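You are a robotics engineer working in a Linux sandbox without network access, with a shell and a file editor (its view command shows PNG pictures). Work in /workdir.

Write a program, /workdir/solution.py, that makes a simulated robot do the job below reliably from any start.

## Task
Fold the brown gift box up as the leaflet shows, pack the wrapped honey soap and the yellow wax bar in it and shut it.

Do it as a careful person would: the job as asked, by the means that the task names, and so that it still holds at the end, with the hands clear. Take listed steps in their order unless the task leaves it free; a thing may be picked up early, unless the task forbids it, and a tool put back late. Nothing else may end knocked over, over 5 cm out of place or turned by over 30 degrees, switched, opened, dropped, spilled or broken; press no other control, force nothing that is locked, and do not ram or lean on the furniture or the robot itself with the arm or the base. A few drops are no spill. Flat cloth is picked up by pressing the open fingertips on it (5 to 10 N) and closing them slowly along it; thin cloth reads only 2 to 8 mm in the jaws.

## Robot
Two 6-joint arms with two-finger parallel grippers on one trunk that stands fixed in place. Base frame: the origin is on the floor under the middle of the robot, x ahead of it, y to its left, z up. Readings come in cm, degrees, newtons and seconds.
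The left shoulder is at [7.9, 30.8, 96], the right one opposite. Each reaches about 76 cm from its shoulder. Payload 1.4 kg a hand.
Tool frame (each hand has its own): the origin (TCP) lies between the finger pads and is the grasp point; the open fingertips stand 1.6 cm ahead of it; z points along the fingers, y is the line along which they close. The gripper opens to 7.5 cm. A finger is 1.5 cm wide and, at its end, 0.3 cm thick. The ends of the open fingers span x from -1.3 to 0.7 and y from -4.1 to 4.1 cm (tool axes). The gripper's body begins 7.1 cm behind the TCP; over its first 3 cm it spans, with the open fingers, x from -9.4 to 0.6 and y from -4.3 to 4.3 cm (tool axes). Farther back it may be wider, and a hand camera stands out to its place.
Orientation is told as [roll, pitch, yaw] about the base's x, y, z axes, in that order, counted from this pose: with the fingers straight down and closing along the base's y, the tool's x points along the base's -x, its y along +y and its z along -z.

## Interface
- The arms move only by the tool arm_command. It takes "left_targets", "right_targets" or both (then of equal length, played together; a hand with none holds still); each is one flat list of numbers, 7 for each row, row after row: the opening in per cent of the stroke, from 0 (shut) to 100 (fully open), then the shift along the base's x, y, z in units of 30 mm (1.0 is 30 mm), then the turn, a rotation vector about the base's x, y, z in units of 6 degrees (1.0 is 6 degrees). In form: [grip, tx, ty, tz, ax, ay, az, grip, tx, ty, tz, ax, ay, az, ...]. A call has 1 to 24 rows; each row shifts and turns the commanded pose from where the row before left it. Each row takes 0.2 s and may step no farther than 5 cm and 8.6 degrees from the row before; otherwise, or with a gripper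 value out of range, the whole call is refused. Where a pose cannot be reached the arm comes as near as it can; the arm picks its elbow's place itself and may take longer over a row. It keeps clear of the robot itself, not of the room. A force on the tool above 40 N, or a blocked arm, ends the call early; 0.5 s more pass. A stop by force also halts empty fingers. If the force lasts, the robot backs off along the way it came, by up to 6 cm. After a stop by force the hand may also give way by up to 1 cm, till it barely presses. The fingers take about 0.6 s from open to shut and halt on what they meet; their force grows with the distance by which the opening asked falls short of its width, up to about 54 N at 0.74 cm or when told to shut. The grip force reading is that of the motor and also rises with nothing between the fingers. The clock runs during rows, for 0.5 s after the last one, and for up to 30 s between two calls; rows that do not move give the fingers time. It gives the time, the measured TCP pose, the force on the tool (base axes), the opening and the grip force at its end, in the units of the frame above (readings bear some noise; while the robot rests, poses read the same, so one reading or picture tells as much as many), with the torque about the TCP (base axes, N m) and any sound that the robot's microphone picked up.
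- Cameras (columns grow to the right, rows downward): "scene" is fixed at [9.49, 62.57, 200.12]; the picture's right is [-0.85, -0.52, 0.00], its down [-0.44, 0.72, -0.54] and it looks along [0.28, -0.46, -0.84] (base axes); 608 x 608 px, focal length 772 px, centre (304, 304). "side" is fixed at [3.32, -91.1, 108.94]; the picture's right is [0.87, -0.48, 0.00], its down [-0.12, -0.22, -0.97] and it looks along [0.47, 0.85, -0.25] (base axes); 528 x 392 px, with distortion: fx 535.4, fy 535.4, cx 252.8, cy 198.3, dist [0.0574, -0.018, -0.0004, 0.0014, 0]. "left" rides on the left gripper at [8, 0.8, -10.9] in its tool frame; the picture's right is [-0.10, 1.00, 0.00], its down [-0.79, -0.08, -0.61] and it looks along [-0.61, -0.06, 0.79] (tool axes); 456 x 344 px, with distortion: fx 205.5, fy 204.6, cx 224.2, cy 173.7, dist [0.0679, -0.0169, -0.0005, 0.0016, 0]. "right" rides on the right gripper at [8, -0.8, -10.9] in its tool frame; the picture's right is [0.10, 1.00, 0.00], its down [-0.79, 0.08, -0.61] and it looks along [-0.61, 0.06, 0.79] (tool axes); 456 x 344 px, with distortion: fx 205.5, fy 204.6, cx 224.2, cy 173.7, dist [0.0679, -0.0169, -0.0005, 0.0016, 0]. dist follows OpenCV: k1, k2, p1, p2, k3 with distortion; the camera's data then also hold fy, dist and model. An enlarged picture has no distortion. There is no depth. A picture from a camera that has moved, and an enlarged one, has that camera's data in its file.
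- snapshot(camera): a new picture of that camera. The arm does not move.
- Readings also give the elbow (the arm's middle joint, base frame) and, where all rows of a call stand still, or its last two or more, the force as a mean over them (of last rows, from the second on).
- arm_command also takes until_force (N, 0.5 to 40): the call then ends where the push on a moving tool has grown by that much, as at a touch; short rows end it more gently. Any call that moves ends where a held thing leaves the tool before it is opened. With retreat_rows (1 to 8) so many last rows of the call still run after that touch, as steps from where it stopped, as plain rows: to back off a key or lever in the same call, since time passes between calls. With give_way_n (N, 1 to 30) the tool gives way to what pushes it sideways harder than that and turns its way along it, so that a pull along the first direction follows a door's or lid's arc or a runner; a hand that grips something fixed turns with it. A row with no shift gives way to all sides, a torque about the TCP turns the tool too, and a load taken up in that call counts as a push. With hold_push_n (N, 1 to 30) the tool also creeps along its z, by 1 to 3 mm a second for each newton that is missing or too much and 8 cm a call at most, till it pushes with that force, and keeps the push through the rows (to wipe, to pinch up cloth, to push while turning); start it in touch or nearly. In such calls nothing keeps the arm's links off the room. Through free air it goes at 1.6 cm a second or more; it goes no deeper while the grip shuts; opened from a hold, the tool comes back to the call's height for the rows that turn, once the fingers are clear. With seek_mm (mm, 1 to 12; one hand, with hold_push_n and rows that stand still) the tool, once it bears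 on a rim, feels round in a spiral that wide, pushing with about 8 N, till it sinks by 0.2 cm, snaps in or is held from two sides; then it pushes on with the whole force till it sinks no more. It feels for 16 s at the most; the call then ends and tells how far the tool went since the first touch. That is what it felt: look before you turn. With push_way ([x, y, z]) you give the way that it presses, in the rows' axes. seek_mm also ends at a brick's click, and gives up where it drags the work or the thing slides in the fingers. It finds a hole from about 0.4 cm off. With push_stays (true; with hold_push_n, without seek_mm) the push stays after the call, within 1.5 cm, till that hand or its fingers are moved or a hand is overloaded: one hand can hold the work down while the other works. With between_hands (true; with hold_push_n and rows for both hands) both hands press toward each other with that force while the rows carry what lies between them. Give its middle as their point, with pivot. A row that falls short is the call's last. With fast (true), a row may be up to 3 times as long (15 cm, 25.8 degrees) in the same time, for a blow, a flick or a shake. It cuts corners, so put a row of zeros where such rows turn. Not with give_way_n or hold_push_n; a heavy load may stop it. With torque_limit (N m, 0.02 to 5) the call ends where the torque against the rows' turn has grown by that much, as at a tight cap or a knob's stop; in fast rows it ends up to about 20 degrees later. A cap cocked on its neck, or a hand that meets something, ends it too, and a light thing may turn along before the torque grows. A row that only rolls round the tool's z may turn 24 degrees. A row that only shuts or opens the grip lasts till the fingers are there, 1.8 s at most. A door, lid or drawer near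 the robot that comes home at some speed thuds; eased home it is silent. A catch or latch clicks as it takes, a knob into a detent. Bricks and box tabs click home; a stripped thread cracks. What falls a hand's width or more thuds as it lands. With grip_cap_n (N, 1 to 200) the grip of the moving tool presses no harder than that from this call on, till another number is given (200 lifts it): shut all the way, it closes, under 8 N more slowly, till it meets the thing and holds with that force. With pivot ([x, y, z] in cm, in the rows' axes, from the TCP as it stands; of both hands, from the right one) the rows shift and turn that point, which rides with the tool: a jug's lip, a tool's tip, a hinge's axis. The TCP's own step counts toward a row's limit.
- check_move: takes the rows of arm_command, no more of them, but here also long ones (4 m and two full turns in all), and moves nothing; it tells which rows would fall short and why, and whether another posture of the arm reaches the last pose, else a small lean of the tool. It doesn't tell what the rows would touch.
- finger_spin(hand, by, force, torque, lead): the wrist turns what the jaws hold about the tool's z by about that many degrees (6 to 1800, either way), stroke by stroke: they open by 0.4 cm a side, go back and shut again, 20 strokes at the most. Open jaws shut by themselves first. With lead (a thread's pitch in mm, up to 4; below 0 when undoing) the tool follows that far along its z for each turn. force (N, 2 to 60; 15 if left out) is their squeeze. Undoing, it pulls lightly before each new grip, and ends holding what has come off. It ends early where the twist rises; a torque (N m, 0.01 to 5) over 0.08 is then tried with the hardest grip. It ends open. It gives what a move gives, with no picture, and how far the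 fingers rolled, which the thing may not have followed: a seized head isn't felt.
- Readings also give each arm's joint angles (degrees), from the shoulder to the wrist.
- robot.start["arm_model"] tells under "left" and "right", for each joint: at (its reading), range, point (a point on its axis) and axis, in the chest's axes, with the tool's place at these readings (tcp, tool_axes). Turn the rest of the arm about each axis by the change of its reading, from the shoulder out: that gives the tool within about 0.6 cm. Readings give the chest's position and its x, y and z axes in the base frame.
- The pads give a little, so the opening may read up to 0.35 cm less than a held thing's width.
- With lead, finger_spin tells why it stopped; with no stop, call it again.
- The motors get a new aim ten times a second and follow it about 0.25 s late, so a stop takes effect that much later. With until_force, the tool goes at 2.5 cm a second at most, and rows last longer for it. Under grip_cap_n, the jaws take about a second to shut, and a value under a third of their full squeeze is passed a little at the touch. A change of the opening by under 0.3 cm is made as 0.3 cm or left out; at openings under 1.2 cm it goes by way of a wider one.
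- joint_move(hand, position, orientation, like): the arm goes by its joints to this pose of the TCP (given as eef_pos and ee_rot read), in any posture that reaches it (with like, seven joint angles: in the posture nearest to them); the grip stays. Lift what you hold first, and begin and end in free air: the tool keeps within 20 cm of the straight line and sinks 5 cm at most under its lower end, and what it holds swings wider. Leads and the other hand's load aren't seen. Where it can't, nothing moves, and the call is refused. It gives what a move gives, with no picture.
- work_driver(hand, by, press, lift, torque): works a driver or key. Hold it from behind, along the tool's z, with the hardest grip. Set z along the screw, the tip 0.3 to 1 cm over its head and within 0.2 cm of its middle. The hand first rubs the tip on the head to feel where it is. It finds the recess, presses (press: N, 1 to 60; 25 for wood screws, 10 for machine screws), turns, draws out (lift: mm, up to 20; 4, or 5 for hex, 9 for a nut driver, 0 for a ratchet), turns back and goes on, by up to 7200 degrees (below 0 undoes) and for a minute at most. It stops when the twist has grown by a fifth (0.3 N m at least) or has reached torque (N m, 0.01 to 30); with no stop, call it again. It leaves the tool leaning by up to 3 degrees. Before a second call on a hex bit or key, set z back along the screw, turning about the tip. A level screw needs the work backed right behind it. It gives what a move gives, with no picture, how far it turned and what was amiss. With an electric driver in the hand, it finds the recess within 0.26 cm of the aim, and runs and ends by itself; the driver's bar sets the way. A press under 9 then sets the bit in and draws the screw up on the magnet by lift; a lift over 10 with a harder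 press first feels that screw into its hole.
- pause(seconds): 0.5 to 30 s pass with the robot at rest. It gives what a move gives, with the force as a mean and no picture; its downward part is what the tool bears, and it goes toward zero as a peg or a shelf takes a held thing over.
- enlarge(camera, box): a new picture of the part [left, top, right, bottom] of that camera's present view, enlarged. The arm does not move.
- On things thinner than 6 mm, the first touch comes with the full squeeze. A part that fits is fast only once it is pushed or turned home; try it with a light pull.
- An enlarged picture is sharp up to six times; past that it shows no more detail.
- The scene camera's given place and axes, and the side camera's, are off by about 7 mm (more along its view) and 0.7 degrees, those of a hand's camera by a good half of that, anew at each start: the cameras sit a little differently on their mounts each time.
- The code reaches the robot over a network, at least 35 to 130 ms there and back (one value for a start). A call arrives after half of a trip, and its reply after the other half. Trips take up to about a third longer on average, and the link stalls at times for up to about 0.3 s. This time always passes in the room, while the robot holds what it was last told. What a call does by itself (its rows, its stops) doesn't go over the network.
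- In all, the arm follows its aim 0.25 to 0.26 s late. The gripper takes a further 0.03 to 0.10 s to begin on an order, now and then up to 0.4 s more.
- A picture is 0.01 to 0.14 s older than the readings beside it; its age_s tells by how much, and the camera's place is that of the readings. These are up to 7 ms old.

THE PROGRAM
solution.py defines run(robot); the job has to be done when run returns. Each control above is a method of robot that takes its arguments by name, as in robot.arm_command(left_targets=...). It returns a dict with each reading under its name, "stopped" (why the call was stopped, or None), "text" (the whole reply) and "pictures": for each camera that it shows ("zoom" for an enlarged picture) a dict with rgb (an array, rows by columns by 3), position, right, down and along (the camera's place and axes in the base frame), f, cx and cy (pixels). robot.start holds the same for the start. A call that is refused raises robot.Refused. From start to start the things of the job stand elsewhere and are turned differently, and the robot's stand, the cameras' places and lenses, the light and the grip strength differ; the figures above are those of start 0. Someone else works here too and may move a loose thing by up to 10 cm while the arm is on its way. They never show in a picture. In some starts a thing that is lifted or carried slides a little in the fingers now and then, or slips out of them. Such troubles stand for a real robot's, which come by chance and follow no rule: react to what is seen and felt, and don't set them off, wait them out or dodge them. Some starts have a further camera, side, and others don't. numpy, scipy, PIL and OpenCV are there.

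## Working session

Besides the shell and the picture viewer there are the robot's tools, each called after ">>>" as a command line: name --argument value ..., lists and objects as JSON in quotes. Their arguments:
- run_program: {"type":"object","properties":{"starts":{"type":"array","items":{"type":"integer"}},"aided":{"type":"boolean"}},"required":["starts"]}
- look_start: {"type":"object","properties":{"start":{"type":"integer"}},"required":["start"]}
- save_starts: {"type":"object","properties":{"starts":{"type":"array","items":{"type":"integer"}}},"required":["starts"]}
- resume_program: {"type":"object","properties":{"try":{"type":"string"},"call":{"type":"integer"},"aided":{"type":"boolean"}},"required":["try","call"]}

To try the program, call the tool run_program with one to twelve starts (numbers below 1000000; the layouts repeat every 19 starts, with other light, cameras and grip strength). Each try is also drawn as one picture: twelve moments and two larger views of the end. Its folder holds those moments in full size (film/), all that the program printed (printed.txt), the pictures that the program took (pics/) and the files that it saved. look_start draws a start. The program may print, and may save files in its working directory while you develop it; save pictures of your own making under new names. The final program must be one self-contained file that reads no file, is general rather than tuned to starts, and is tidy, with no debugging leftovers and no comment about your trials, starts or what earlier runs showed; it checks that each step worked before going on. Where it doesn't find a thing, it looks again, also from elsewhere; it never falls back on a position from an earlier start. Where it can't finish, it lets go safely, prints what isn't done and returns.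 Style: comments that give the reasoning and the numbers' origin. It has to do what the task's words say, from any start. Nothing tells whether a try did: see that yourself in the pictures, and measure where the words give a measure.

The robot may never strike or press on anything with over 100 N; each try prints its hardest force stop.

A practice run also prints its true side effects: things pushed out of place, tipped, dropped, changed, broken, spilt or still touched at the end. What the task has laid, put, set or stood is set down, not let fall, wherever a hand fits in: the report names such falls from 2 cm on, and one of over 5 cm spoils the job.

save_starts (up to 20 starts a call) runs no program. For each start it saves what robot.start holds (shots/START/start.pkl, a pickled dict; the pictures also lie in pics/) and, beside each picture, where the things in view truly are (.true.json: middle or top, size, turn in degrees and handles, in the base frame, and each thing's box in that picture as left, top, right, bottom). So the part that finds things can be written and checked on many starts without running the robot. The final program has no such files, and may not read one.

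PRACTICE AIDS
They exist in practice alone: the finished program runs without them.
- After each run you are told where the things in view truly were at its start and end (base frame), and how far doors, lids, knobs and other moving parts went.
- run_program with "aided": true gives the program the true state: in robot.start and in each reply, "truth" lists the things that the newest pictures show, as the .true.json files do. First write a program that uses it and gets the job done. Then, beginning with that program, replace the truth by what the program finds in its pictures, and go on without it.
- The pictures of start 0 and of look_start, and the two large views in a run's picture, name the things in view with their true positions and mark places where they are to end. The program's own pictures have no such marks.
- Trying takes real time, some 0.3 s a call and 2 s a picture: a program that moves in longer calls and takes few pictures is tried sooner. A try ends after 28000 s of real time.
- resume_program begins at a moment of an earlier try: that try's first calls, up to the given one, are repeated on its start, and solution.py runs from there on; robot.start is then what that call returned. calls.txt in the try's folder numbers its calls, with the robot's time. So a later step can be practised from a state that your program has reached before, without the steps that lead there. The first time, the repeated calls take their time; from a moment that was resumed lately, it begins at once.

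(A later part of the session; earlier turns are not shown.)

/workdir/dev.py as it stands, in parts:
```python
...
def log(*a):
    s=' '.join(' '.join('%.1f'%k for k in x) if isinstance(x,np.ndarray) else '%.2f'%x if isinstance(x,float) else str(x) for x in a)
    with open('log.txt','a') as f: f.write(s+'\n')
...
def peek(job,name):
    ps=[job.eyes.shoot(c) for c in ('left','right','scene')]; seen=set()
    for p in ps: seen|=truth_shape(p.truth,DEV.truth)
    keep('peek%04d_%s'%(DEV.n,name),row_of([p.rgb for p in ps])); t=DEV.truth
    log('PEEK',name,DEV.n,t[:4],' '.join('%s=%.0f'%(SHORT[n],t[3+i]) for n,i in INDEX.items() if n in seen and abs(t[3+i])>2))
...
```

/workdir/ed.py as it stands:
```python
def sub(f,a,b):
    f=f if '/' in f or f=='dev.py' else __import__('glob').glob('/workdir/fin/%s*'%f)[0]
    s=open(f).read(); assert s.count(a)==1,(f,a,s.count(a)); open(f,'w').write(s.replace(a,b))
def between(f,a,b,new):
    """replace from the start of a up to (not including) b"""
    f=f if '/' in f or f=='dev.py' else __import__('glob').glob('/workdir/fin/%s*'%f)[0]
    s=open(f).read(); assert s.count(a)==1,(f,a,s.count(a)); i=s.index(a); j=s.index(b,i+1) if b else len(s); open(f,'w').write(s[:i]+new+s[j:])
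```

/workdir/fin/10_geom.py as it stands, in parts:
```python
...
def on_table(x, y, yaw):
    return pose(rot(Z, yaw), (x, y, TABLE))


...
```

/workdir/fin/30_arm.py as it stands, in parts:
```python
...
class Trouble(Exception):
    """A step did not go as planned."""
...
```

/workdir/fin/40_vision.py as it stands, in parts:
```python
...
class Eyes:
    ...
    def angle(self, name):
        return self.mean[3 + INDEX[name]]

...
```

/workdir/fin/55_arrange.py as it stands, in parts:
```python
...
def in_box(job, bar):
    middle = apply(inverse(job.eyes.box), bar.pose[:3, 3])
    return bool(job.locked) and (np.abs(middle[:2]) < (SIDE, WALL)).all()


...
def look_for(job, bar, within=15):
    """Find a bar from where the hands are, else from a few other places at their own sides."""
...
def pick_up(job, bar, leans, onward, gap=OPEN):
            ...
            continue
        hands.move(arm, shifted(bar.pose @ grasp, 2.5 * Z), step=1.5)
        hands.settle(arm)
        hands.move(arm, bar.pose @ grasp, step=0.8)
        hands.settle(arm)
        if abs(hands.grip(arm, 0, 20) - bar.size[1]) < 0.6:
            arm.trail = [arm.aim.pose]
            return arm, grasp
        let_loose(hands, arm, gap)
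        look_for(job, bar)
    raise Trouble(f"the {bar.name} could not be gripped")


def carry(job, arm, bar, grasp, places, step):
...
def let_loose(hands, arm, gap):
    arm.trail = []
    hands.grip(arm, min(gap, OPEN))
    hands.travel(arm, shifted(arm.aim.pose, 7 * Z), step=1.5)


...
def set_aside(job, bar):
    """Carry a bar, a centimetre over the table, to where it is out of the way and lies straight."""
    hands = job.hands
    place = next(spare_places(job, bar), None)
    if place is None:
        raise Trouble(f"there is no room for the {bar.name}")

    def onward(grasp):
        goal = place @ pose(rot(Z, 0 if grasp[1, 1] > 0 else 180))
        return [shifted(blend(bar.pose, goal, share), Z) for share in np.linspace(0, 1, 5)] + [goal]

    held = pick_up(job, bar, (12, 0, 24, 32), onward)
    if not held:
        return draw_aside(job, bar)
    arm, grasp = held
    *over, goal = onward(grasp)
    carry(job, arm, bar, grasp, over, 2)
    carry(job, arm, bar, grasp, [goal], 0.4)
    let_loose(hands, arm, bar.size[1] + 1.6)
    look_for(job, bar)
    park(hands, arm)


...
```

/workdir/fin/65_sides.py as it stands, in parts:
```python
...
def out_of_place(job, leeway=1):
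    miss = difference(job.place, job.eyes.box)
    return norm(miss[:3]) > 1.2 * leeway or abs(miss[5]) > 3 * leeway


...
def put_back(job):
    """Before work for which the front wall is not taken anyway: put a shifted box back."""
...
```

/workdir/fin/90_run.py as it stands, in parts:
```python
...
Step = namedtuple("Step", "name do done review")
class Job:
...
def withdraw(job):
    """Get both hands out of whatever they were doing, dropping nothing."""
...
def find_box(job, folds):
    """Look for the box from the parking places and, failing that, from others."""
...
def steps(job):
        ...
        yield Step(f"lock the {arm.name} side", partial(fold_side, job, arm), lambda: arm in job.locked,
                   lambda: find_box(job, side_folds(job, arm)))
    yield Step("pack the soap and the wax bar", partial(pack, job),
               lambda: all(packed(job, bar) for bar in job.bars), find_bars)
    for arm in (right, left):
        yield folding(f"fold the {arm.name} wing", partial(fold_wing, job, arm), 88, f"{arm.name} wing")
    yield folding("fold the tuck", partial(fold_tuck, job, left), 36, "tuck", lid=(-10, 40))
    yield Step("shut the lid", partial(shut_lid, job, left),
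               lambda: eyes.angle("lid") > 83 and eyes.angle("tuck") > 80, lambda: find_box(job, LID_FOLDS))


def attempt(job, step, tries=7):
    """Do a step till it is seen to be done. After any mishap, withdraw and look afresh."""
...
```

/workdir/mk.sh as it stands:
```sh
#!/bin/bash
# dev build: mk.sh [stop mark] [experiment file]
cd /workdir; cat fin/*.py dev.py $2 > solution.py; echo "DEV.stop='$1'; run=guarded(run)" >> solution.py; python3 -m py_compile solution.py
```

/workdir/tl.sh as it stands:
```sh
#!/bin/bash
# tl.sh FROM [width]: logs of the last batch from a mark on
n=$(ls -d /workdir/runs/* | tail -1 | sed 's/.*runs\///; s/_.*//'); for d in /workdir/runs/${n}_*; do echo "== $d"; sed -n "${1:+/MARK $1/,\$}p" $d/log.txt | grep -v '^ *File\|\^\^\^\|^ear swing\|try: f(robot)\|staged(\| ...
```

```bash
cd /workdir; cat fin/65_sides.py fin/75_lid.py
```

```text
# ======================================================================================
# Ears and side walls. The lid now points away from the robot, and each hand works on the
# flaps of its own side while the other holds the box.
# ======================================================================================

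def side_crease(job, arm):
    return Crease(job.eyes.box, (-arm.side * SIDE, 0), (-arm.side, 0))


def loose_walls(job):
    """The first finished side holds both walls upright."""
    return {} if job.locked else {"front": (55, 110), "back": (45, 110)}


def fold_ear(job, arm, wall):
    """Push an ear in from outside, low down where the wall is stiff, and on into the box."""
    hands, crease = job.hands, side_crease(job, arm)
    way, lean = (1, 62) if wall == "back" else (-1, 58)

    def at(e, depth, w=1.9):
        return crease.pose(e, w, lean, way * (WALL + 0.13 - depth), swing=swing)

    # At the front, the hand's camera comes near the robot; less swing keeps it off.
    outside = -2 - 4 * cos(job.eyes.angle(wall))
    for swing in (30,) if wall == "back" else (10, 5, 0, -5):
        approach = [at(10, 2, 6), at(7.5, 0), at(6.5, outside), at(3, outside)]
        if hands.can_follow(arm, approach, lean=10):
            break
    log("ear swing", swing)  #DEV
    hands.travel(arm, To(approach[0], 0, ZERO, TIP), *approach[1:], step=2)
    # The path ends with the ear at about 135 degrees; the push turns with the ear.
    hands.push_along(arm, [
        To(at(e, depth), force=-force * (way * cos(angle) * crease.t + sin(angle) * crease.e))
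        for e, depth, angle, force in ((3, 0, 0, 1.5), (3, 1.5, 20, 2), (2, 2.9, 45, 2), (0, 3.1, 80, 2.3),
                                       (-2, 3.1, 100, 2.3), (-3.3, 3.1, 110, 2.3))])
    hands.wait(20)
    arm.bias = np.zeros(6)
    hands.move(arm, To(at(0, 3.1), force=ZERO), at(4, 3.1), at(8, 3, 4), step=1)
    hands.move(arm, at(10, 3, 9))
    ear = f"{arm.name} {wall} ear"
    job.eyes.expect_angles({ear: 85})
    job.eyes.look(folds={**loose_walls(job), ear: (0, 110)})


def fold_ears(job, arm):
    hands, holder = job.hands, job.hands.other(arm)
    put_back(job)
    crease = side_crease(job, holder)

    def at(w, e=-6.5):
        return crease.pose(e + 0.4 * w, w, 22, -2.6, back=8)

    hands.travel(holder, To(at(12, 1), 0, ZERO, TIP))
    hold_down(hands, holder, at, 16)
    for wall in ("front", "back"):
        if job.eyes.angle(f"{arm.name} {wall} ear") < 68:
            fold_ear(job, arm, wall)
    let_go(hands, holder)
    hands.move(holder, at(9, -7.5), at(12, 1))
    park(hands, arm, holder)
    job.eyes.look(folds=loose_walls(job))


def front_grasp(arm, wall):
    """In the box's frame: the hand on its own half of the front wall, holding it at an angle."""
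    out = -arm.side * X
    return tool_at(4.4 * out + (0, -WALL - 3.6 * cos(wall), 3.7),
                   rot(X, 90 - wall) @ axes(-sin(25) * out - cos(25) * Z, out))


def out_of_place(job, leeway=1):
    miss = difference(job.place, job.eyes.box)
    return norm(miss[:3]) > 1.2 * leeway or abs(miss[5]) > 3 * leeway


def take_front_wall(job, arm):
    """Pinch the front wall, and put the box back if it has shifted. Returns the hand's pose."""
    hands, eyes = job.hands, job.eyes
    grasp = front_grasp(arm, 90 if job.locked else 87)
    seen = eyes.box @ shifted(grasp, -1.8 * cos(eyes.angle("front")) * Y)
    hands.travel(arm, To(shifted(seen, 7 * Z), 4, ZERO, TIP), step=2.5)
    hands.move(arm, seen, step=1.5)
    hands.settle(arm)
    hands.move(arm, To(eyes.box @ grasp, 2))
    pinch(hands, arm, 200)
    if out_of_place(job):
        slide_box(job, arm, grasp)
        hands.travel(arm, eyes.box @ grasp)
        eyes.look(moved=1.5, folds=loose_walls(job))
    return arm.aim.pose


def leave_front_wall(hands, arm):
    hands.move(arm, To(force=ZERO))
    hands.grip(arm, 4)
    hands.travel(arm, arm.aim.pose @ pose(position=-9 * Z), step=1.5)
    park(hands, arm)


def put_back(job):
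    """Before work for which the front wall is not taken anyway: put a shifted box back."""
    if out_of_place(job, 1.7):
        arm = job.hands.left if job.eyes.box[1, 3] > 0 else job.hands.right
        take_front_wall(job, arm)
        leave_front_wall(job.hands, arm)
        job.eyes.look(moved=1.5, folds=loose_walls(job))


def tipped(box, deg):
    """The motion that tips the box about its back edge, raising the front."""
    return about(apply(box, (0, WALL + 0.1, 0)), -box[:3, 0], deg)


def raise_side(job, arm, grasp):
    """The holder tips the box, so that a finger gets under the side flap and can lift it."""
    hands, eyes, holder = job.hands, job.eyes, job.hands.other(arm)
    crease, outer = side_crease(job, arm), arm.name + " outer"

    def at(e, w):
        return crease.pose(e, w, 50, -3.2)

    hands.move(holder, tipped(eyes.box, 12) @ grasp, step=0.5, turn=3)
    hands.travel(arm, To(at(16, 5), 0, ZERO, TIP), step=2.5)
    hands.move(arm, at(15.5, 0.8), step=1.5)
    hands.move(arm, at(12, 0.8), step=0.8)
    hands.move(holder, grasp, To(force=-12 * Z), step=0.5, turn=3)
    eyes.expect_angles({outer: 4})
    eyes.glance(moved=1, folds={**loose_walls(job), outer: (0, 20)})
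    crease = side_crease(job, arm)
    hands.push_along(arm, [To(at(*polar((0, 0.1), angle, 11.2)), force=1.3 * crease.inward(angle))
                           for angle in (15, 35, 55, 75, 90)])
    arm.bias = np.zeros(6)
    hands.move(arm, *[To(at(*polar((0, 0.1), angle, 11.2)), force=ZERO) for angle in (70, 50, 35)],
               at(15, 6), at(15, 13), step=1.5)
    eyes.expect_angles({outer: 38})
    eyes.look(folds={**loose_walls(job), outer: (0, 80)})
    if eyes.angle(outer) < 20:
        raise Trouble("the finger did not get under the side flap")


def behind_wing(job, arm, e, angle):
    """The fingertip behind the flat wing, for a back wall at this angle."""
    t, w = polar((WALL + 0.8, 0), angle, 12.5)
    return side_crease(job, arm).pose(e, w, 62, t, swing=10)


def push_back_wall(job, arm, angle):
    """Friction in the crease keeps the back wall anywhere from 63 to 85 degrees. Unless it is
    near the top of that, its ears stand too high for the side walls to be rolled over them."""
    at, low = partial(behind_wing, job, arm), min(job.eyes.angle("back") - 12, 66)
    job.hands.travel(arm, To(at(14, 75), 0, ZERO, TIP), at(9, low), at(2.8, low), step=2)
    job.hands.move(arm, at(2.8, 70), at(2.8, 80), at(2.8, angle), step=0.7)


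def leave_back_wall(job, arm):
    job.hands.move(arm, behind_wing(job, arm, 2.8, 75), behind_wing(job, arm, 8, 75), step=1)
    job.hands.move(arm, side_crease(job, arm).pose(16, 12, 50, -3))
    job.eyes.expect_angles({"back": 84})


def over_side(crease, e, w, lean=50, gap=0):
    """The inner finger's pad at a place; with a negative gap, the outer finger's.
    Leaning back as the hand comes upright keeps the wrist off the lid."""
    return crease.pose(e, w, lean, -3, -gap, back=18 * max(0, 1 - lean / 50))


def roll_side(job, arm):
    """Stand the side flap up and roll its inner wall over the ears, with the open hand astride
    the wall; then squeeze the two walls together."""
    hands, eyes, crease = job.hands, job.eyes, side_crease(job, arm)
    at = partial(over_side, crease)

    def rolled(angle, radius, lean, gap=None, clear=0):
        """The inner finger on the inner wall at this angle to the table; where no gap is given,
        the outer finger stays just clear of the outer wall."""
        e, w = polar(polar((0, HEIGHT + CARD / 2), min(angle - 20, 160), 0.68), angle, radius)
        e, w = e + CARD / 2 * sin(angle) + 0.3 * (angle < 180), w - CARD / 2 * cos(angle)
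        gap, push = gap or clear - e, 3.5 * crease.inward(angle)
        return To(at(e, w, lean, gap), gap, push if angle <= 200 else push * Z, crease.pad(-gap))

    def stood_up(angle, radius, lean, gap, force=0):
        """The outer finger on the outer wall, the inner finger over what is bent already."""
        return To(at(*polar((0.2, 0), angle, radius), lean, -gap), gap, force * crease.inward(angle),
                  crease.pad(gap))

    under = min(eyes.angle(arm.name + " outer") - 6, 60)
    if eyes.angle(arm.name + " top") + eyes.angle(arm.name + " inner") < 45:
        hands.travel(arm, To(at(16, 12), 0, ZERO, TIP), at(15, 5, 58), at(*polar((0, 0), under, 10.5), 58), step=2)
        hands.push_along(arm, [To(at(*polar((0, 0.1), angle, 11)), force=1.1 * crease.inward(angle))
                               for angle in (max(55, under + 8), 75, 90, 98)])
        hands.push_along(arm, [rolled(120, 4.5, 40, 2), rolled(140, 4.5, 28, 4), rolled(160, 4.3, 14, 6),
                               rolled(180, 4.2, 4, 6.2)])
        hands.push_along(arm, [rolled(195, 4.1, 0, clear=1)])
    else:       # it has been rolled before, and has sprung back
        hands.travel(arm, stood_up(40, 18, 55, OPEN), stood_up(25, 11, 58, OPEN), stood_up(under - 4, 5.3, 58, OPEN),
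                     step=1.5)
        hands.push_along(arm, [stood_up(angle, 5.3, lean, gap, 3) for angle, lean, gap in (
            (62, 50, 7), (75, 42, 6.5), (86, 30, 6), (88, 14, 5.2))], each=1, gain=0.5)
    hands.push_along(arm, [rolled(angle, radius, 0, clear=clear) for angle, radius, clear in (
        (210, 4, 0.6), (225, 3.9, 0.3), (240, 3.9, 0.14), (252, 4, 0.14))], each=1)
    peek(job, "die")  #DEV
    # The finished wall is 0.96 thick. The tabs rub on the floor and get there in jerks.
    hands.move(arm, To(at(-0.82, 2.6, 0, 0.96), 1.6, ZERO, crease.pad(-0.96)))
    for ease in (0.6, 0.6, 0.9, 1.2, 1.2, 0.6):
        gap = hands.grip(arm, 0)
        log("die gap", gap, hands.reading[arm.name + "_grip_force"], hands.lag(arm))  #DEV
        if gap < 1.02:
            break
        hands.grip(arm, gap + ease)
    if not 0.6 < gap < 1.2:
        raise Trouble("the inner wall is not between the fingers")


def seat_tabs(job, arm, clicks):
    """With the doubled wall in the jaws, stroke it down till both tabs have clicked. The grip
    is light, so that the fingers slide on the outer wall and draw the inner one along."""
    hands = job.hands
    hands.grip(arm, 1.6)
    hands.move(arm, over_side(side_crease(job, arm), -0.82, 3.4, 0, 0.96), step=1)
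    hands.grip(arm, 0)
    hands.grip(arm, 0, 8)       # eased off from a hard grip; closing lightly often overshoots
    for _ in range(3):
        hands.move(arm, To(force=-21 * Z), To())
        log("seat", hands.gap(arm), hands.reading[arm.name + "_grip_force"], hands.lag(arm))  #DEV
        if hands.clicks < clicks: peek(job, "seat")  #DEV
        sunk = max(0, hands.lag(arm)[2])
        hands.move(arm, To(shifted(arm.aim.pose, -sunk * Z), force=ZERO))
        if hands.clicks >= clicks:
            break


def leave_side(job, arm):
    """High enough to clear the inner wall, should that spring back."""
    job.hands.grip(arm, 3)
    job.hands.travel(arm, over_side(side_crease(job, arm), -1.8, 12, 0, 3), step=1)
    park(job.hands, arm)


def side_folds(job, arm):
    """The top is too narrow to be measured; the inner wall's angle takes up its error."""
    return {**loose_walls(job), arm.name + " outer": (0, 95), arm.name + " top": (0, 0),
            arm.name + " inner": (0, 180)}


def fold_side(job, arm):
    hands, eyes, holder = job.hands, job.eyes, job.hands.other(arm)
    outer, top, inner = (f"{arm.name} {name}" for name in ("outer", "top", "inner"))
    clicks = 2 * len(job.locked) + 2        # one for each tab
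    if eyes.angle(outer) < 83:
        grasp = take_front_wall(job, holder)
        if eyes.angle(outer) < 20:
            raise_side(job, arm, grasp)
        else:
            hands.move(holder, To(force=-12 * Z))
        if eyes.angle("back") < 81:
            push_back_wall(job, arm, 93)
            leave_back_wall(job, arm)
            eyes.look(folds=loose_walls(job))
        roll_side(job, arm)
    else:       # the tabs have caught in their slots, but are not home
        take_front_wall(job, holder)
        crease = side_crease(job, arm)
        hands.travel(arm, To(over_side(crease, -1.8, 10, 0, 3), 3, ZERO, crease.pad(-0.96)))
        hands.move(arm, over_side(crease, -1.8, 3.4, 0, 3), step=1.5)
        hands.settle(arm)
    seat_tabs(job, arm, clicks)
    if hands.clicks < clicks and not job.locked:
        # The back ear holds the wall's top up, and gives way only if its own wall is righted.
        leave_front_wall(hands, holder)
        push_back_wall(job, holder, 97)
        seat_tabs(job, arm, clicks)
        leave_back_wall(job, holder)
        leave_side(job, arm)
        park(hands, holder)
    else:
        leave_side(job, arm)
        leave_front_wall(hands, holder)
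    eyes.expect_angles({outer: 90, top: 80, inner: 100})
    eyes.look(moved=1.5, folds=side_folds(job, arm) if hands.clicks < clicks else loose_walls(job))
    if hands.clicks >= clicks:
        job.locked.append(arm)
        eyes.lock({outer: 90, top: 84, inner: 96, f"{arm.name} front ear": 90, f"{arm.name} back ear": 90})
        eyes.look(folds={"front": (85, 91), "back": (80, 91)})


# ======================================================================================
# The lid. Its wings must stand a little past square to find their way into the box.
# ======================================================================================

LID_LENGTH = TUCK - LID
LID_FOLDS = {"lid": (-10, 92), "tuck": (0, 116)}


def lid_frame(job, angle=None):
    """On the lid's crease: x along u, y up the lid, z out of its inner face."""
    shape = job.eyes.shape.copy()
    if angle is not None:
        shape[3 + INDEX["lid"]] = angle
    return panel_frames(shape)[INDEX["lid"]] @ pose(position=(0, LID, CARD / 2))


def tuck_frame(job, lid, tuck):
    """The same on the tuck's crease, for these angles of lid and tuck."""
    return lid_frame(job, lid) @ pose(rot(X, tuck), LID_LENGTH * Y)


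def from_side(out, lean, up=Z):
    """The hand leans outward from up, with its fins pointing inward."""
    return axes(-sin(lean) * out - cos(lean) * up, out)


def fold_wing(job, arm):
    """Sweep a wing round with one finger till it lies nearly flat on the lid."""
    hands, eyes, holder = job.hands, job.eyes, job.hands.other(arm)
    wing, grasp = arm.name + " wing", take_front_wall(job, holder)
    # The push on the wing is high up and would lift the front, so the holder leans on that.
    hands.move(holder, To(force=-14 * Z), about(apply(grasp, TIP), eyes.box[:3, 0], -4) @ grasp)
    eyes.glance()
    crease, lid = side_crease(job, arm), lid_frame(job)

    def at(angle, force=0):
        frame = lid @ pose(rot(Y, arm.side * angle), (-arm.side * WING, 4.7, 0))
        swing = np.interp(angle, (0, 60, 130), (0, 10, 30))
        rotation = from_side(cos(swing) * crease.e - sin(swing) * crease.t, 72)
        return To(tool_at(apply(frame, (-arm.side * 3.9, 0, -0.4)), rotation), 0, force * frame[:3, 2], TIP)

    first = eyes.angle(wing) - 25
    start = at(first).pose
    hands.travel(arm, To(shifted(start, 8 * crease.e + 4 * Z), 0, ZERO, TIP), shifted(start, 4 * crease.e),
                 start, step=2)
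    hands.settle(arm)
    hands.push_along(arm, [at(angle, 3.5 if angle < 50 else 3) for angle in (*range(5, 146, 20), 168)
                           if angle > first], each=1, step=0.8, gain=0.5)
    hands.wait(20)
    arm.bias = np.zeros(6)
    hands.move(arm, at(150, 2.5), at(130, 1.6), at(110, 0.8), at(90), at(65), step=0.8)
    hands.move(arm, shifted(arm.aim.pose, 6 * crease.e + 3 * Z))
    park(hands, arm)
    hands.move(holder, grasp)
    leave_front_wall(hands, holder)
    eyes.expect_angles({wing: 100})
    eyes.look(folds={wing: (0, 130)})


def fold_tuck(job, arm):
    """Pinch the tuck and turn it about its crease. It is folded only so far that it will still
    spring against the front wall, which is what keeps the lid shut."""
    hands, eyes, holder = job.hands, job.eyes, job.hands.other(arm)
    take_front_wall(job, holder)
    hands.move(holder, To(force=-14 * Z))
    eyes.glance()
    out, lid, tuck = side_crease(job, arm).e, eyes.angle("lid"), eyes.angle("tuck")

    def at(lid, tuck):
        frame = tuck_frame(job, lid, tuck)
        return tool_at(apply(frame, (-arm.side * 4.8, 4.3, 0)), from_side(out, 42, frame[:3, 1]))

    def drawn_back(by, aside=0):
        return shifted(grasp, aside * out - by * grasp[:3, 2])

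    grasp = at(lid, tuck)
    hands.travel(arm, To(drawn_back(7, 3), 4, ZERO, TIP), drawn_back(4), grasp, step=2)
    hands.settle(arm)
    pinch(hands, arm, 30)
    # The lid is held back a little, so that its own crease doesn't bend instead.
    hands.move(arm, *[at(*angles) for angles in np.linspace((lid, tuck), (-6, 88), 10)], step=1, turn=5)
    hands.wait(10)
    hands.move(arm, at(-4, 79), at(-2, 66), at(0, 55), step=1, turn=5)
    hands.grip(arm, 3)
    grasp = arm.aim.pose
    hands.travel(arm, drawn_back(5), drawn_back(5, 6), step=1.5)
    park(hands, arm)
    leave_front_wall(hands, holder)
    eyes.expect_angles({"tuck": 48})
    eyes.look(folds=LID_FOLDS)


def shut_lid(job, arm):
    """The open hand holds the lid's bend between its fingertips: the near one keeps the tuck
    turned in while the far one brings the lid down. The other hand backs the box."""
    hands, eyes, holder = job.hands, job.eyes, job.hands.other(arm)
    if eyes.angle("lid") > 66:
        return press_lid(job, arm)
    put_back(job)
    out, crease = side_crease(job, arm).e, side_crease(job, holder)
    far_side = np.sign(from_side(out, 22)[:3, 1] @ crease.t) * Y

    def behind(clear):
        return crease.pose(1 - SIDE, 5.2, 55, WALL + 0.95 + clear, swing=-5)

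    def turned(lean):
        return rot(eyes.box[:3, 0], lean) @ from_side(out, 22)

    def astride(lid, tuck, radius, lean, on_tuck=0, on_lid=0, wide=0, clear=0):
        """A fingertip's corner stands out by 0.25 cm toward a level face."""
        base, flap = lid_frame(job, lid), tuck_frame(job, lid, tuck)
        near = apply(flap, (0, radius, -CARD / 2 - 0.25 * abs(flap[2, 2]) - clear))
        depth = (near - base[:3, 3]) @ base[:3, 2] + CARD / 2 + 0.25 * abs(base[2, 2])
        gap = min(OPEN, depth / max(-turned(lean) @ far_side @ base[:3, 2], 0.01) + wide)
        pad = TIP - gap / 2 * far_side
        return To(tool_at(near, turned(lean), pad), gap, on_tuck * flap[:3, 2] + on_lid * base[:3, 2], pad)

    def pressing(lid, along, lean, gap, force):
        base, pad = lid_frame(job, lid), TIP + gap / 2 * far_side
        return To(tool_at(apply(base, (0, along, -0.39)), turned(lean), pad), gap, force * base[:3, 2], pad)

    way_in = [shifted(behind(2), 14 * crease.e + 8 * Z), shifted(behind(2), 8 * crease.e + 2 * Z), behind(2)]
    hands.travel(holder, To(way_in[0], 0, ZERO, TIP), *way_in[1:], step=2)
    hands.move(holder, behind(-0.2), step=0.6)
    hands.settle(holder)
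    start = astride(eyes.angle("lid"), eyes.angle("tuck"), 4.8, 5, wide=9, clear=1)
    hands.travel(arm, To(shifted(start.pose, 4 * Z + 10 * out), OPEN, ZERO, start.point),
                 shifted(start.pose, 3 * Z), start, step=2)
    hands.settle(arm)
    # Pushing the tuck bends the lid's crease by up to 10 degrees as well.
    lid = min(eyes.angle("lid"), 38)
    hands.push_along(arm, [astride(lid + 5, 60, 4.8, 5, 1.3, wide=9), astride(lid + 8, 72, 4.8, 5, 2.5, wide=9),
                           astride(lid + 9, 85, 4.7, 5, 3.5, wide=9), astride(lid + 9, 98, 4.5, 3, 4, wide=3),
                           astride(lid + 10, 110, 4.2, 0, 4.3, wide=0.5)], each=1, gain=0.5)
    hands.move(holder, To(force=-1.5 * crease.t))
    # The tuck's edge passes the front wall's top at a lid angle of 58 degrees. At 114 degrees
    # the tuck rests on the wings, and then it clears that wall by 0.8 cm.
    hands.push_along(arm, [astride(*row) for row in (
        (22, 114, 4.2, 2, 3.5, 1.5), (35, 115, 4.2, 8, 3.5, 2), (46, 116, 4.2, 14, 3.5, 2.5),
        (55, 116, 4.1, 18, 3.5, 3), (62, 114, 3.9, 20, 3.5, 3), (67, 113, 3.7, 20, 3, 3.5))
        if row[0] > lid + 5], each=1, gain=0.5)
    peek(job, "lid67")  #DEV
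    # The near finger lets go, and rises clear of the front wall before it opens wide.
    gap = arm.aim.gap
    along = apply(inverse(lid_frame(job, 67)) @ arm.aim.pose, TIP + gap / 2 * far_side)[1]
    arm.bias = np.zeros(6)
    hands.move(arm, pressing(67, along, 20, gap + 0.5, 4.5))
    hands.move(holder, To(force=ZERO))
    hands.move(arm, pressing(69, along, 2, gap + 0.8, 5), pressing(71, along, 2, OPEN, 5), step=0.6, turn=4)
    peek(job, "opened")  #DEV
    hands.push_along(arm, [pressing(angle, along + 0.5, 2, OPEN, force)
                           for angle, force in ((78, 5), (85, 5), (91, 8))], each=1, gain=0.5)
    hands.wait(25)
    let_go(hands, arm)
    hands.move(arm, shifted(arm.aim.pose, 7 * Z), step=0.6)
    park(hands, arm)
    hands.travel(holder, *way_in[::-1], step=2)
    park(hands, holder)
    eyes.expect_angles({"lid": 90, "tuck": 90})
    eyes.look(moved=2, folds=LID_FOLDS)


def press_lid(job, arm):
    """Press a lid home whose tuck is inside, with one fingertip near its front edge."""
    hands, eyes = job.hands, job.eyes

    def at(lid, clear=0):
        return tool_at(apply(lid_frame(job, lid), (0, 8.5, -0.3)) + clear * Z, leaning(arm, 10))

    hands.travel(arm, To(at(70, 6), 0, ZERO, TIP), at(eyes.angle("lid"), 1))
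    hands.move(arm, at(90), To(force=-9 * Z), step=0.4)
    hands.wait(30)
    let_go(hands, arm)
    hands.move(arm, at(90, 7), step=0.8)
    park(hands, arm)
    eyes.expect_angles({"lid": 90, "tuck": 90})
    eyes.look(moved=1, folds=LID_FOLDS)
```

```bash
cd /workdir; python3 - <<'E'
from ed import *
sub('55','''        let_loose(hands, arm, gap)
        look_for(job, bar)
    raise Trouble''','''        let_loose(hands, arm, gap)
        if in_box(job, bar):
            break
        look_for(job, bar)
    raise Trouble''')
sub('70','''    if not held:
        return set_aside(job, bar)
''','''    if not held and inside:
        raise Trouble(f"the {bar.name} lies so that the hand cannot take it again")
    if not held:
        return set_aside(job, bar)
''')
sub('90','eyes.angle("lid") > 83 and','eyes.angle("lid") > 82 and')
E
ls exp | tail -30; grep MARK runs/092_start315/log.txt; cat > exp/shift.py <<'E'
def run(robot):
    job=Job(robot); home=job.place
    for d in SHIFTS:
        try:
            job.place=on_table(home[0,3]+d[0],home[1,3]+d[1],-90+d[2]); log('AWAY',*d); put_back(job); peek(job,'away')
        except Trouble as e:
            log('MISHAP away',str(e)); withdraw(job); find_box(job,{})
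        job.place=home
        ok=attempt(job,Step('put back',lambda:put_back(job),lambda:not out_of_place(job,1.7),lambda:find_box(job,{}))); peek(job,'home'); log('OK',ok)
SHIFTS=[(-7,0,0),(0,9,20),(0,-9,-20),(-5,6,-25),(-5,-6,25),(5,0,30),(4,5,-35),(-2,3,40)]
E
./mk.sh "" exp/shift.py
```

```text
e24.py
e25.py
e26.py
e27.py
e28.py
e29.py
e3.py
e30.py
e31.py
e32.py
e33.py
e34.py
e35.py
e36.py
e37.py
e4.py
e5.py
e6.py
e7.py
e8.py
e9.py
f1.py
f2.py
f3.py
f4.py
g1.py
g2.py
g3.py
g4.py
ops.py
MARK A call 165 t 187.70 cpu 13
MARK back call 221 t 319.10 cpu 17
MARK front call 253 t 391.20 cpu 19
MARK B call 266 t 413.90 cpu 20
MARK earsR call 299 t 503.10 cpu 25
MARK ears call 332 t 592.70 cpu 29
MARK right call 399 t 685.40 cpu 36
MARK tray call 459 t 766.00 cpu 40
MARK packed call 540 t 863.40 cpu 44
MARK wingR call 573 t 923.90 cpu 46
MARK wings call 606 t 984.90 cpu 47
MARK tuck call 633 t 1036.50 cpu 50
MARK shut call 675 t 1125.10 cpu 52
```

>>> resume_program --try "092_start315" --call 540 --aided true

```text
start 315: the program ran to its end; ended at 1346 s after 486 calls; force stops 0; side effects: none; picture: runs/093_start315/film.png
truly, at the start (base frame, cm): brown gift box middle [48.9, 9.2, 74.1], turned 172.0 degrees; wrapped honey soap middle [34.1, 23.1, 75.0], turned -101.0 degrees; brown gift box inside top [48.8, 8.8, 74.3], turned 172.0 degrees; yellow wax bar middle [34.7, -20.4, 74.8], turned -13.0 degrees; brown gift box right front ear middle [38.7, 19.1, 74.1], turned to -0.0 degrees (shut 90.0, open 0.0); brown gift box right inner wall middle [29.6, 11.8, 74.1], turned to 0.0 degrees (shut 90.0, open 0.0); brown gift box right wall top middle [33.0, 11.4, 74.1], turned to 0.0 degrees (shut 90.0, open 0.0); brown gift box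 right outer wall middle [36.5, 10.9, 74.1], turned to -0.0 degrees (shut 90.0, open 0.0); brown gift box front wall middle [50.0, 17.7, 74.1], turned to 0.0 degrees (shut 90.0, open 0.0); brown gift box right back ear middle [36.5, 2.4, 74.1], turned to 0.0 degrees (shut 90.0, open 0.0); brown gift box back wall middle [47.7, 0.7, 74.1], turned to -0.0 degrees (shut 90.0, open 0.0); brown gift box left front ear middle [61.3, 16.0, 74.1], turned to -0.0 degrees (shut 90.0, open 0.0); brown gift box right lid wing middle [36.2, -6.2, 74.1], turned to 0.0 degrees (shut 90.0, open 0.0); brown gift box tuck flap middle [45.5, -15.5, 74.1], turned to -0.0 degrees (shut 90.0, open 0.0); brown gift box left outer wall middle [61.3, 7.6, 74.1], turned to -0.0 degrees (shut 90.0, open 0.0); brown gift box lid middle [46.6, -7.6, 74.1], turned to -0.0 degrees (shut 90.0, open 0.0)
truly, at the end (base frame, cm): brown gift box middle [38.6, 0.5, 74.1], turned -89.0 degrees; wrapped honey soap middle [39.6, 3.6, 75.3], turned -177.0 degrees; brown gift box inside top [39.0, 0.5, 74.3], turned -89.0 degrees; yellow wax bar middle [39.4, -3.5, 75.1], turned 1.0 degrees; brown gift box left lid wing middle [43.5, 11.1, 85.7], turned to 1.3 degrees (shut 90.0, open 0.0); brown gift box right lid wing middle [43.8, -9.9, 85.7], turned to 0.9 degrees (shut 90.0, open 0.0); brown gift box left wall top middle [38.5, 9.5, 80.5], turned to 82.4 degrees (shut 90.0, open 0.0); brown gift box left outer wall middle [38.5, 9.9, 77.3], turned to 89.6 degrees (shut 90.0, open 0.0); brown gift box right wall top middle [38.7, -8.5, 80.5], turned to 83.3 degrees (shut 90.0, open 0.0); brown gift box left front ear middle [35.4, 9.5, 77.2], turned to 89.5 degrees (shut 90.0, open 0.0); brown gift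 box left inner wall middle [38.5, 9.2, 77.4], turned to 96.9 degrees (shut 90.0, open 0.0); brown gift box left back ear middle [41.4, 9.6, 77.1], turned to 89.5 degrees (shut 90.0, open 0.0); brown gift box right outer wall middle [38.7, -8.8, 77.3], turned to 89.6 degrees (shut 90.0, open 0.0); brown gift box right front ear middle [35.7, -8.5, 77.2], turned to 89.5 degrees (shut 90.0, open 0.0); brown gift box right inner wall middle [38.7, -8.1, 77.4], turned to 96.0 degrees (shut 90.0, open 0.0); brown gift box right back ear middle [41.7, -8.5, 77.1], turned to 89.5 degrees (shut 90.0, open 0.0)
truly, parts that move: brown gift box right front ear turns from 90 (shut) to 0 (open) degrees: -0 at the start, -7 to 149 on the way, 89.5 at the end; brown gift box right inner wall turns from 90 (shut) to 0 (open) degrees: 0 at the start, 0 to 110.9 on the way, 96 at the end; brown gift box right wall top turns from 90 (shut) to 0 (open) degrees: 0 at the start, 0 to 99.2 on the way, 83.3 at the end; brown gift box right outer wall turns from 90 (shut) to 0 (open) degrees: -0 at the start, -0.6 to 90.4 on the way, 89.6 at the end; brown gift box front wall turns from 90 (shut) to 0 (open) degrees: 0 at the start, 0 to 138.3 on the way, 89.9 at the end; brown gift box right back ear turns from 90 (shut) to 0 (open) degrees: 0 at the start, -21.4 to 140.8 on the way, 89.5 at the end; brown gift box back wall turns from 90 (shut) to 0 (open) degrees: -0 at the start, -0.1 to 144.1 on the way, 90.8 at the end; brown gift box left front ear turns from 90 (shut) to 0 (open) degrees: -0 at the start, -7 to 146.6 on the way, 89.5 at the end
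Trying to put back: the fingers missed the card.
Trying to put back: the fingers missed the card.
Trying to put back: the fingers missed the card.
Trying to put back: the fingers missed the card.
Trying to put back: the fingers missed the card.
Trying to put back: the fingers missed the card.
```

```bash
cd /workdir; ./tl.sh "" 170
```

```text
== /workdir/runs/093_start315
AWAY -7 0 0
fit115 c553 lrs q0.99/353 box 30.9 0.1 -90
fit116 c560 lrs q0.98/484 box 30.8 0.1 -90
PEEK away 563 31.6 -0.3 -90.0 0.0 Lin=99
STEP put back 0
fit117 c575 lrs q0.96/389 box 37.9 0.0 -90
fit118 c582 lrs q0.96/691 box 37.9 0.0 -90
PEEK home 585 38.6 -0.5 -90.0 0.0
OK True
AWAY 0 9 20
fit119 c598 lrs q0.96/388 box 37.9 9.3 -70 lid=5[0]
fit120 c605 lrs q0.97/586 box 37.9 9.3 -69
PEEK away 608 38.7 8.7 -70.0 0.0 front=90 back=90 tuck=18
STEP put back 0
MISHAP 613 the fingers missed the card
PEEK mishap 616 40.4 1.6 -70.0 0.0 front=90 back=91 tuck=20
fit121 c626 lrs q0.98/561 box 39.7 2.1 -70 lid=5[-0]
STEP put back 1
MISHAP 632 the fingers missed the card
PEEK mishap 635 41.5 -6.2 -72.0 0.0 front=90 back=91 tuck=20
fit122 c645 lrs q0.98/572 box 40.8 -5.8 -72 lid=6[-0]
STEP put back 2
  >> 649 the right forearm leant on something, up to 6 N
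  >> 650 the right forearm leant on something, up to 8 N
  >> 651 the right forearm leant on something, up to 6 N
  >> 652 the right forearm leant on something, up to 5 N
  >> 653 the right forearm leant on something, up to 5 N
  >> 654 the right forearm leant on something, up to 5 N
fit123 c660 lrs q0.70/402 box 37.1 -0.9 -90
fit124 c660 lrs q0.70/402 box 37.1 -0.9 -90
fit125 c660 lrs q0.70/402 box 37.1 -0.9 -90
fit126 c667 lrs q0.97/681 box 37.2 -0.6 -90 tuck=36
PEEK home 670 37.9 -1.1 -91.0 0.0
OK True
AWAY 0 -9 -20
fit127 c683 lrs q0.97/391 box 37.9 -9.1 -110 lid=5[-0]
fit128 c690 lrs q0.96/624 box 37.8 -9.1 -110
PEEK away 693 38.5 -9.5 -111.0 0.0 front=90 back=89 tuck=41
STEP put back 0
MISHAP 698 the fingers missed the card
PEEK mishap 701 42.5 -2.0 -115.0 0.0 front=90 back=91 tuck=42
fit129 c711 lrs q0.33/600 box 38.5 -7.8 -115
fit130 c711 lrs q0.95/589 box 41.7 -1.5 -115
STEP put back 1
MISHAP 718 the fingers missed the card
PEEK mishap 721 46.1 5.1 -116.0 0.0 front=90 back=91 tuck=42
fit131 c731 lrs q0.32/604 box 42.6 0.6 -116 lid=6[1]
fit132 c731 lrs q0.96/548 box 45.3 5.8 -116
STEP put back 2
  >> 740 the left forearm leant on something, up to 5 N
fit133 c746 lrs q0.95/394 box 38.2 0.1 -89
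fit134 c753 lrs q0.97/684 box 38.2 0.1 -89
PEEK home 756 38.9 -0.4 -90.0 0.0
OK True
AWAY -5 6 -25
fit135 c769 lrs q0.95/373 box 33.4 5.9 -115
fit136 c776 lrs q0.97/668 box 33.3 6.0 -115
PEEK away 779 34.1 5.5 -115.0 0.0 front=89 tuck=42
STEP put back 0
fit137 c792 lrs q0.95/390 box 37.8 0.1 -89
fit138 c799 lrs q0.97/689 box 37.8 0.2 -90
PEEK home 802 38.6 -0.2 -90.0 0.0
OK True
AWAY -5 -6 25
fit139 c815 lrs q0.97/317 box 33.0 -5.9 -65
fit140 c822 lrs q0.97/554 box 33.0 -5.9 -65
PEEK away 825 33.7 -6.3 -65.0 0.0 front=90 back=90 tuck=42
STEP put back 0
fit141 c838 lrs q0.96/405 box 37.6 -0.3 -90
fit142 c845 lrs q0.96/683 box 37.7 -0.3 -90
PEEK home 848 38.4 -0.7 -91.0 0.0
OK True
AWAY 5 0 30
fit143 c860 lrs q0.95/323 box 43.2 0.0 -60 lid=4[-2]
fit144 c867 lrs q0.97/543 box 43.2 0.1 -60 tuck=37[42]
PEEK away 870 43.9 -0.5 -61.0 0.0 tuck=42
STEP put back 0
MISHAP 875 the fingers missed the card
PEEK mishap 878 46.3 -6.7 -57.0 0.0 front=89 back=90 tuck=42
fit145 c888 lrs q0.96/498 box 45.7 -6.2 -57 lid=8[1] tuck=35[42]
STEP put back 1
  >> 897 the right forearm leant on something, up to 9 N
fit146 c903 lrs q0.85/425 box 38.4 1.0 -90 lid=9[2]
fit147 c910 lrs q0.97/682 box 38.5 1.0 -90
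PEEK home 913 39.2 0.5 -90.0 0.0
OK True
AWAY 4 5 -35
fit148 c926 lrs q0.92/225 box 42.0 4.8 -125
fit149 c933 lrs q0.95/639 box 41.9 4.9 -125
PEEK away 936 42.7 4.3 -126.0 0.0 front=89 tuck=42
STEP put back 0
  >> 943 the left forearm leant on something, up to 10 N
fit150 c949 lrs q0.90/436 box 37.9 -1.5 -91
fit151 c956 lrs q0.97/686 box 38.0 -1.1 -91
PEEK home 959 38.7 -1.6 -91.0 0.0
OK True
AWAY -2 3 40
fit152 c971 lrs q0.93/287 box 36.2 3.3 -50 lid=-0[0]
fit153 c978 lrs q0.97/452 box 36.2 3.2 -50
PEEK away 981 36.9 2.7 -50.0 0.0 back=90 tuck=42
STEP put back 0
MISHAP 986 the fingers missed the card
PEEK mishap 989 38.6 -7.5 -31.0 0.0 front=89 back=91 tuck=60
fit154 c1000 lrs q0.93/516 box 37.9 -7.2 -30
STEP put back 1
  >> 1007 the right forearm leant on something, up to 8 N
  >> 1008 the right forearm leant on something, up to 6 N
  >> 1009 the right forearm leant on something, up to 11 N
  >> 1010 the right forearm leant on something, up to 4 N
fit155 c1016 lrs q0.84/395 box 37.7 1.0 -89
fit156 c1023 lrs q0.97/668 box 37.8 1.0 -89
PEEK home 1026 38.6 0.5 -89.0 0.0
OK True
END calls 1026 cpu 27
```

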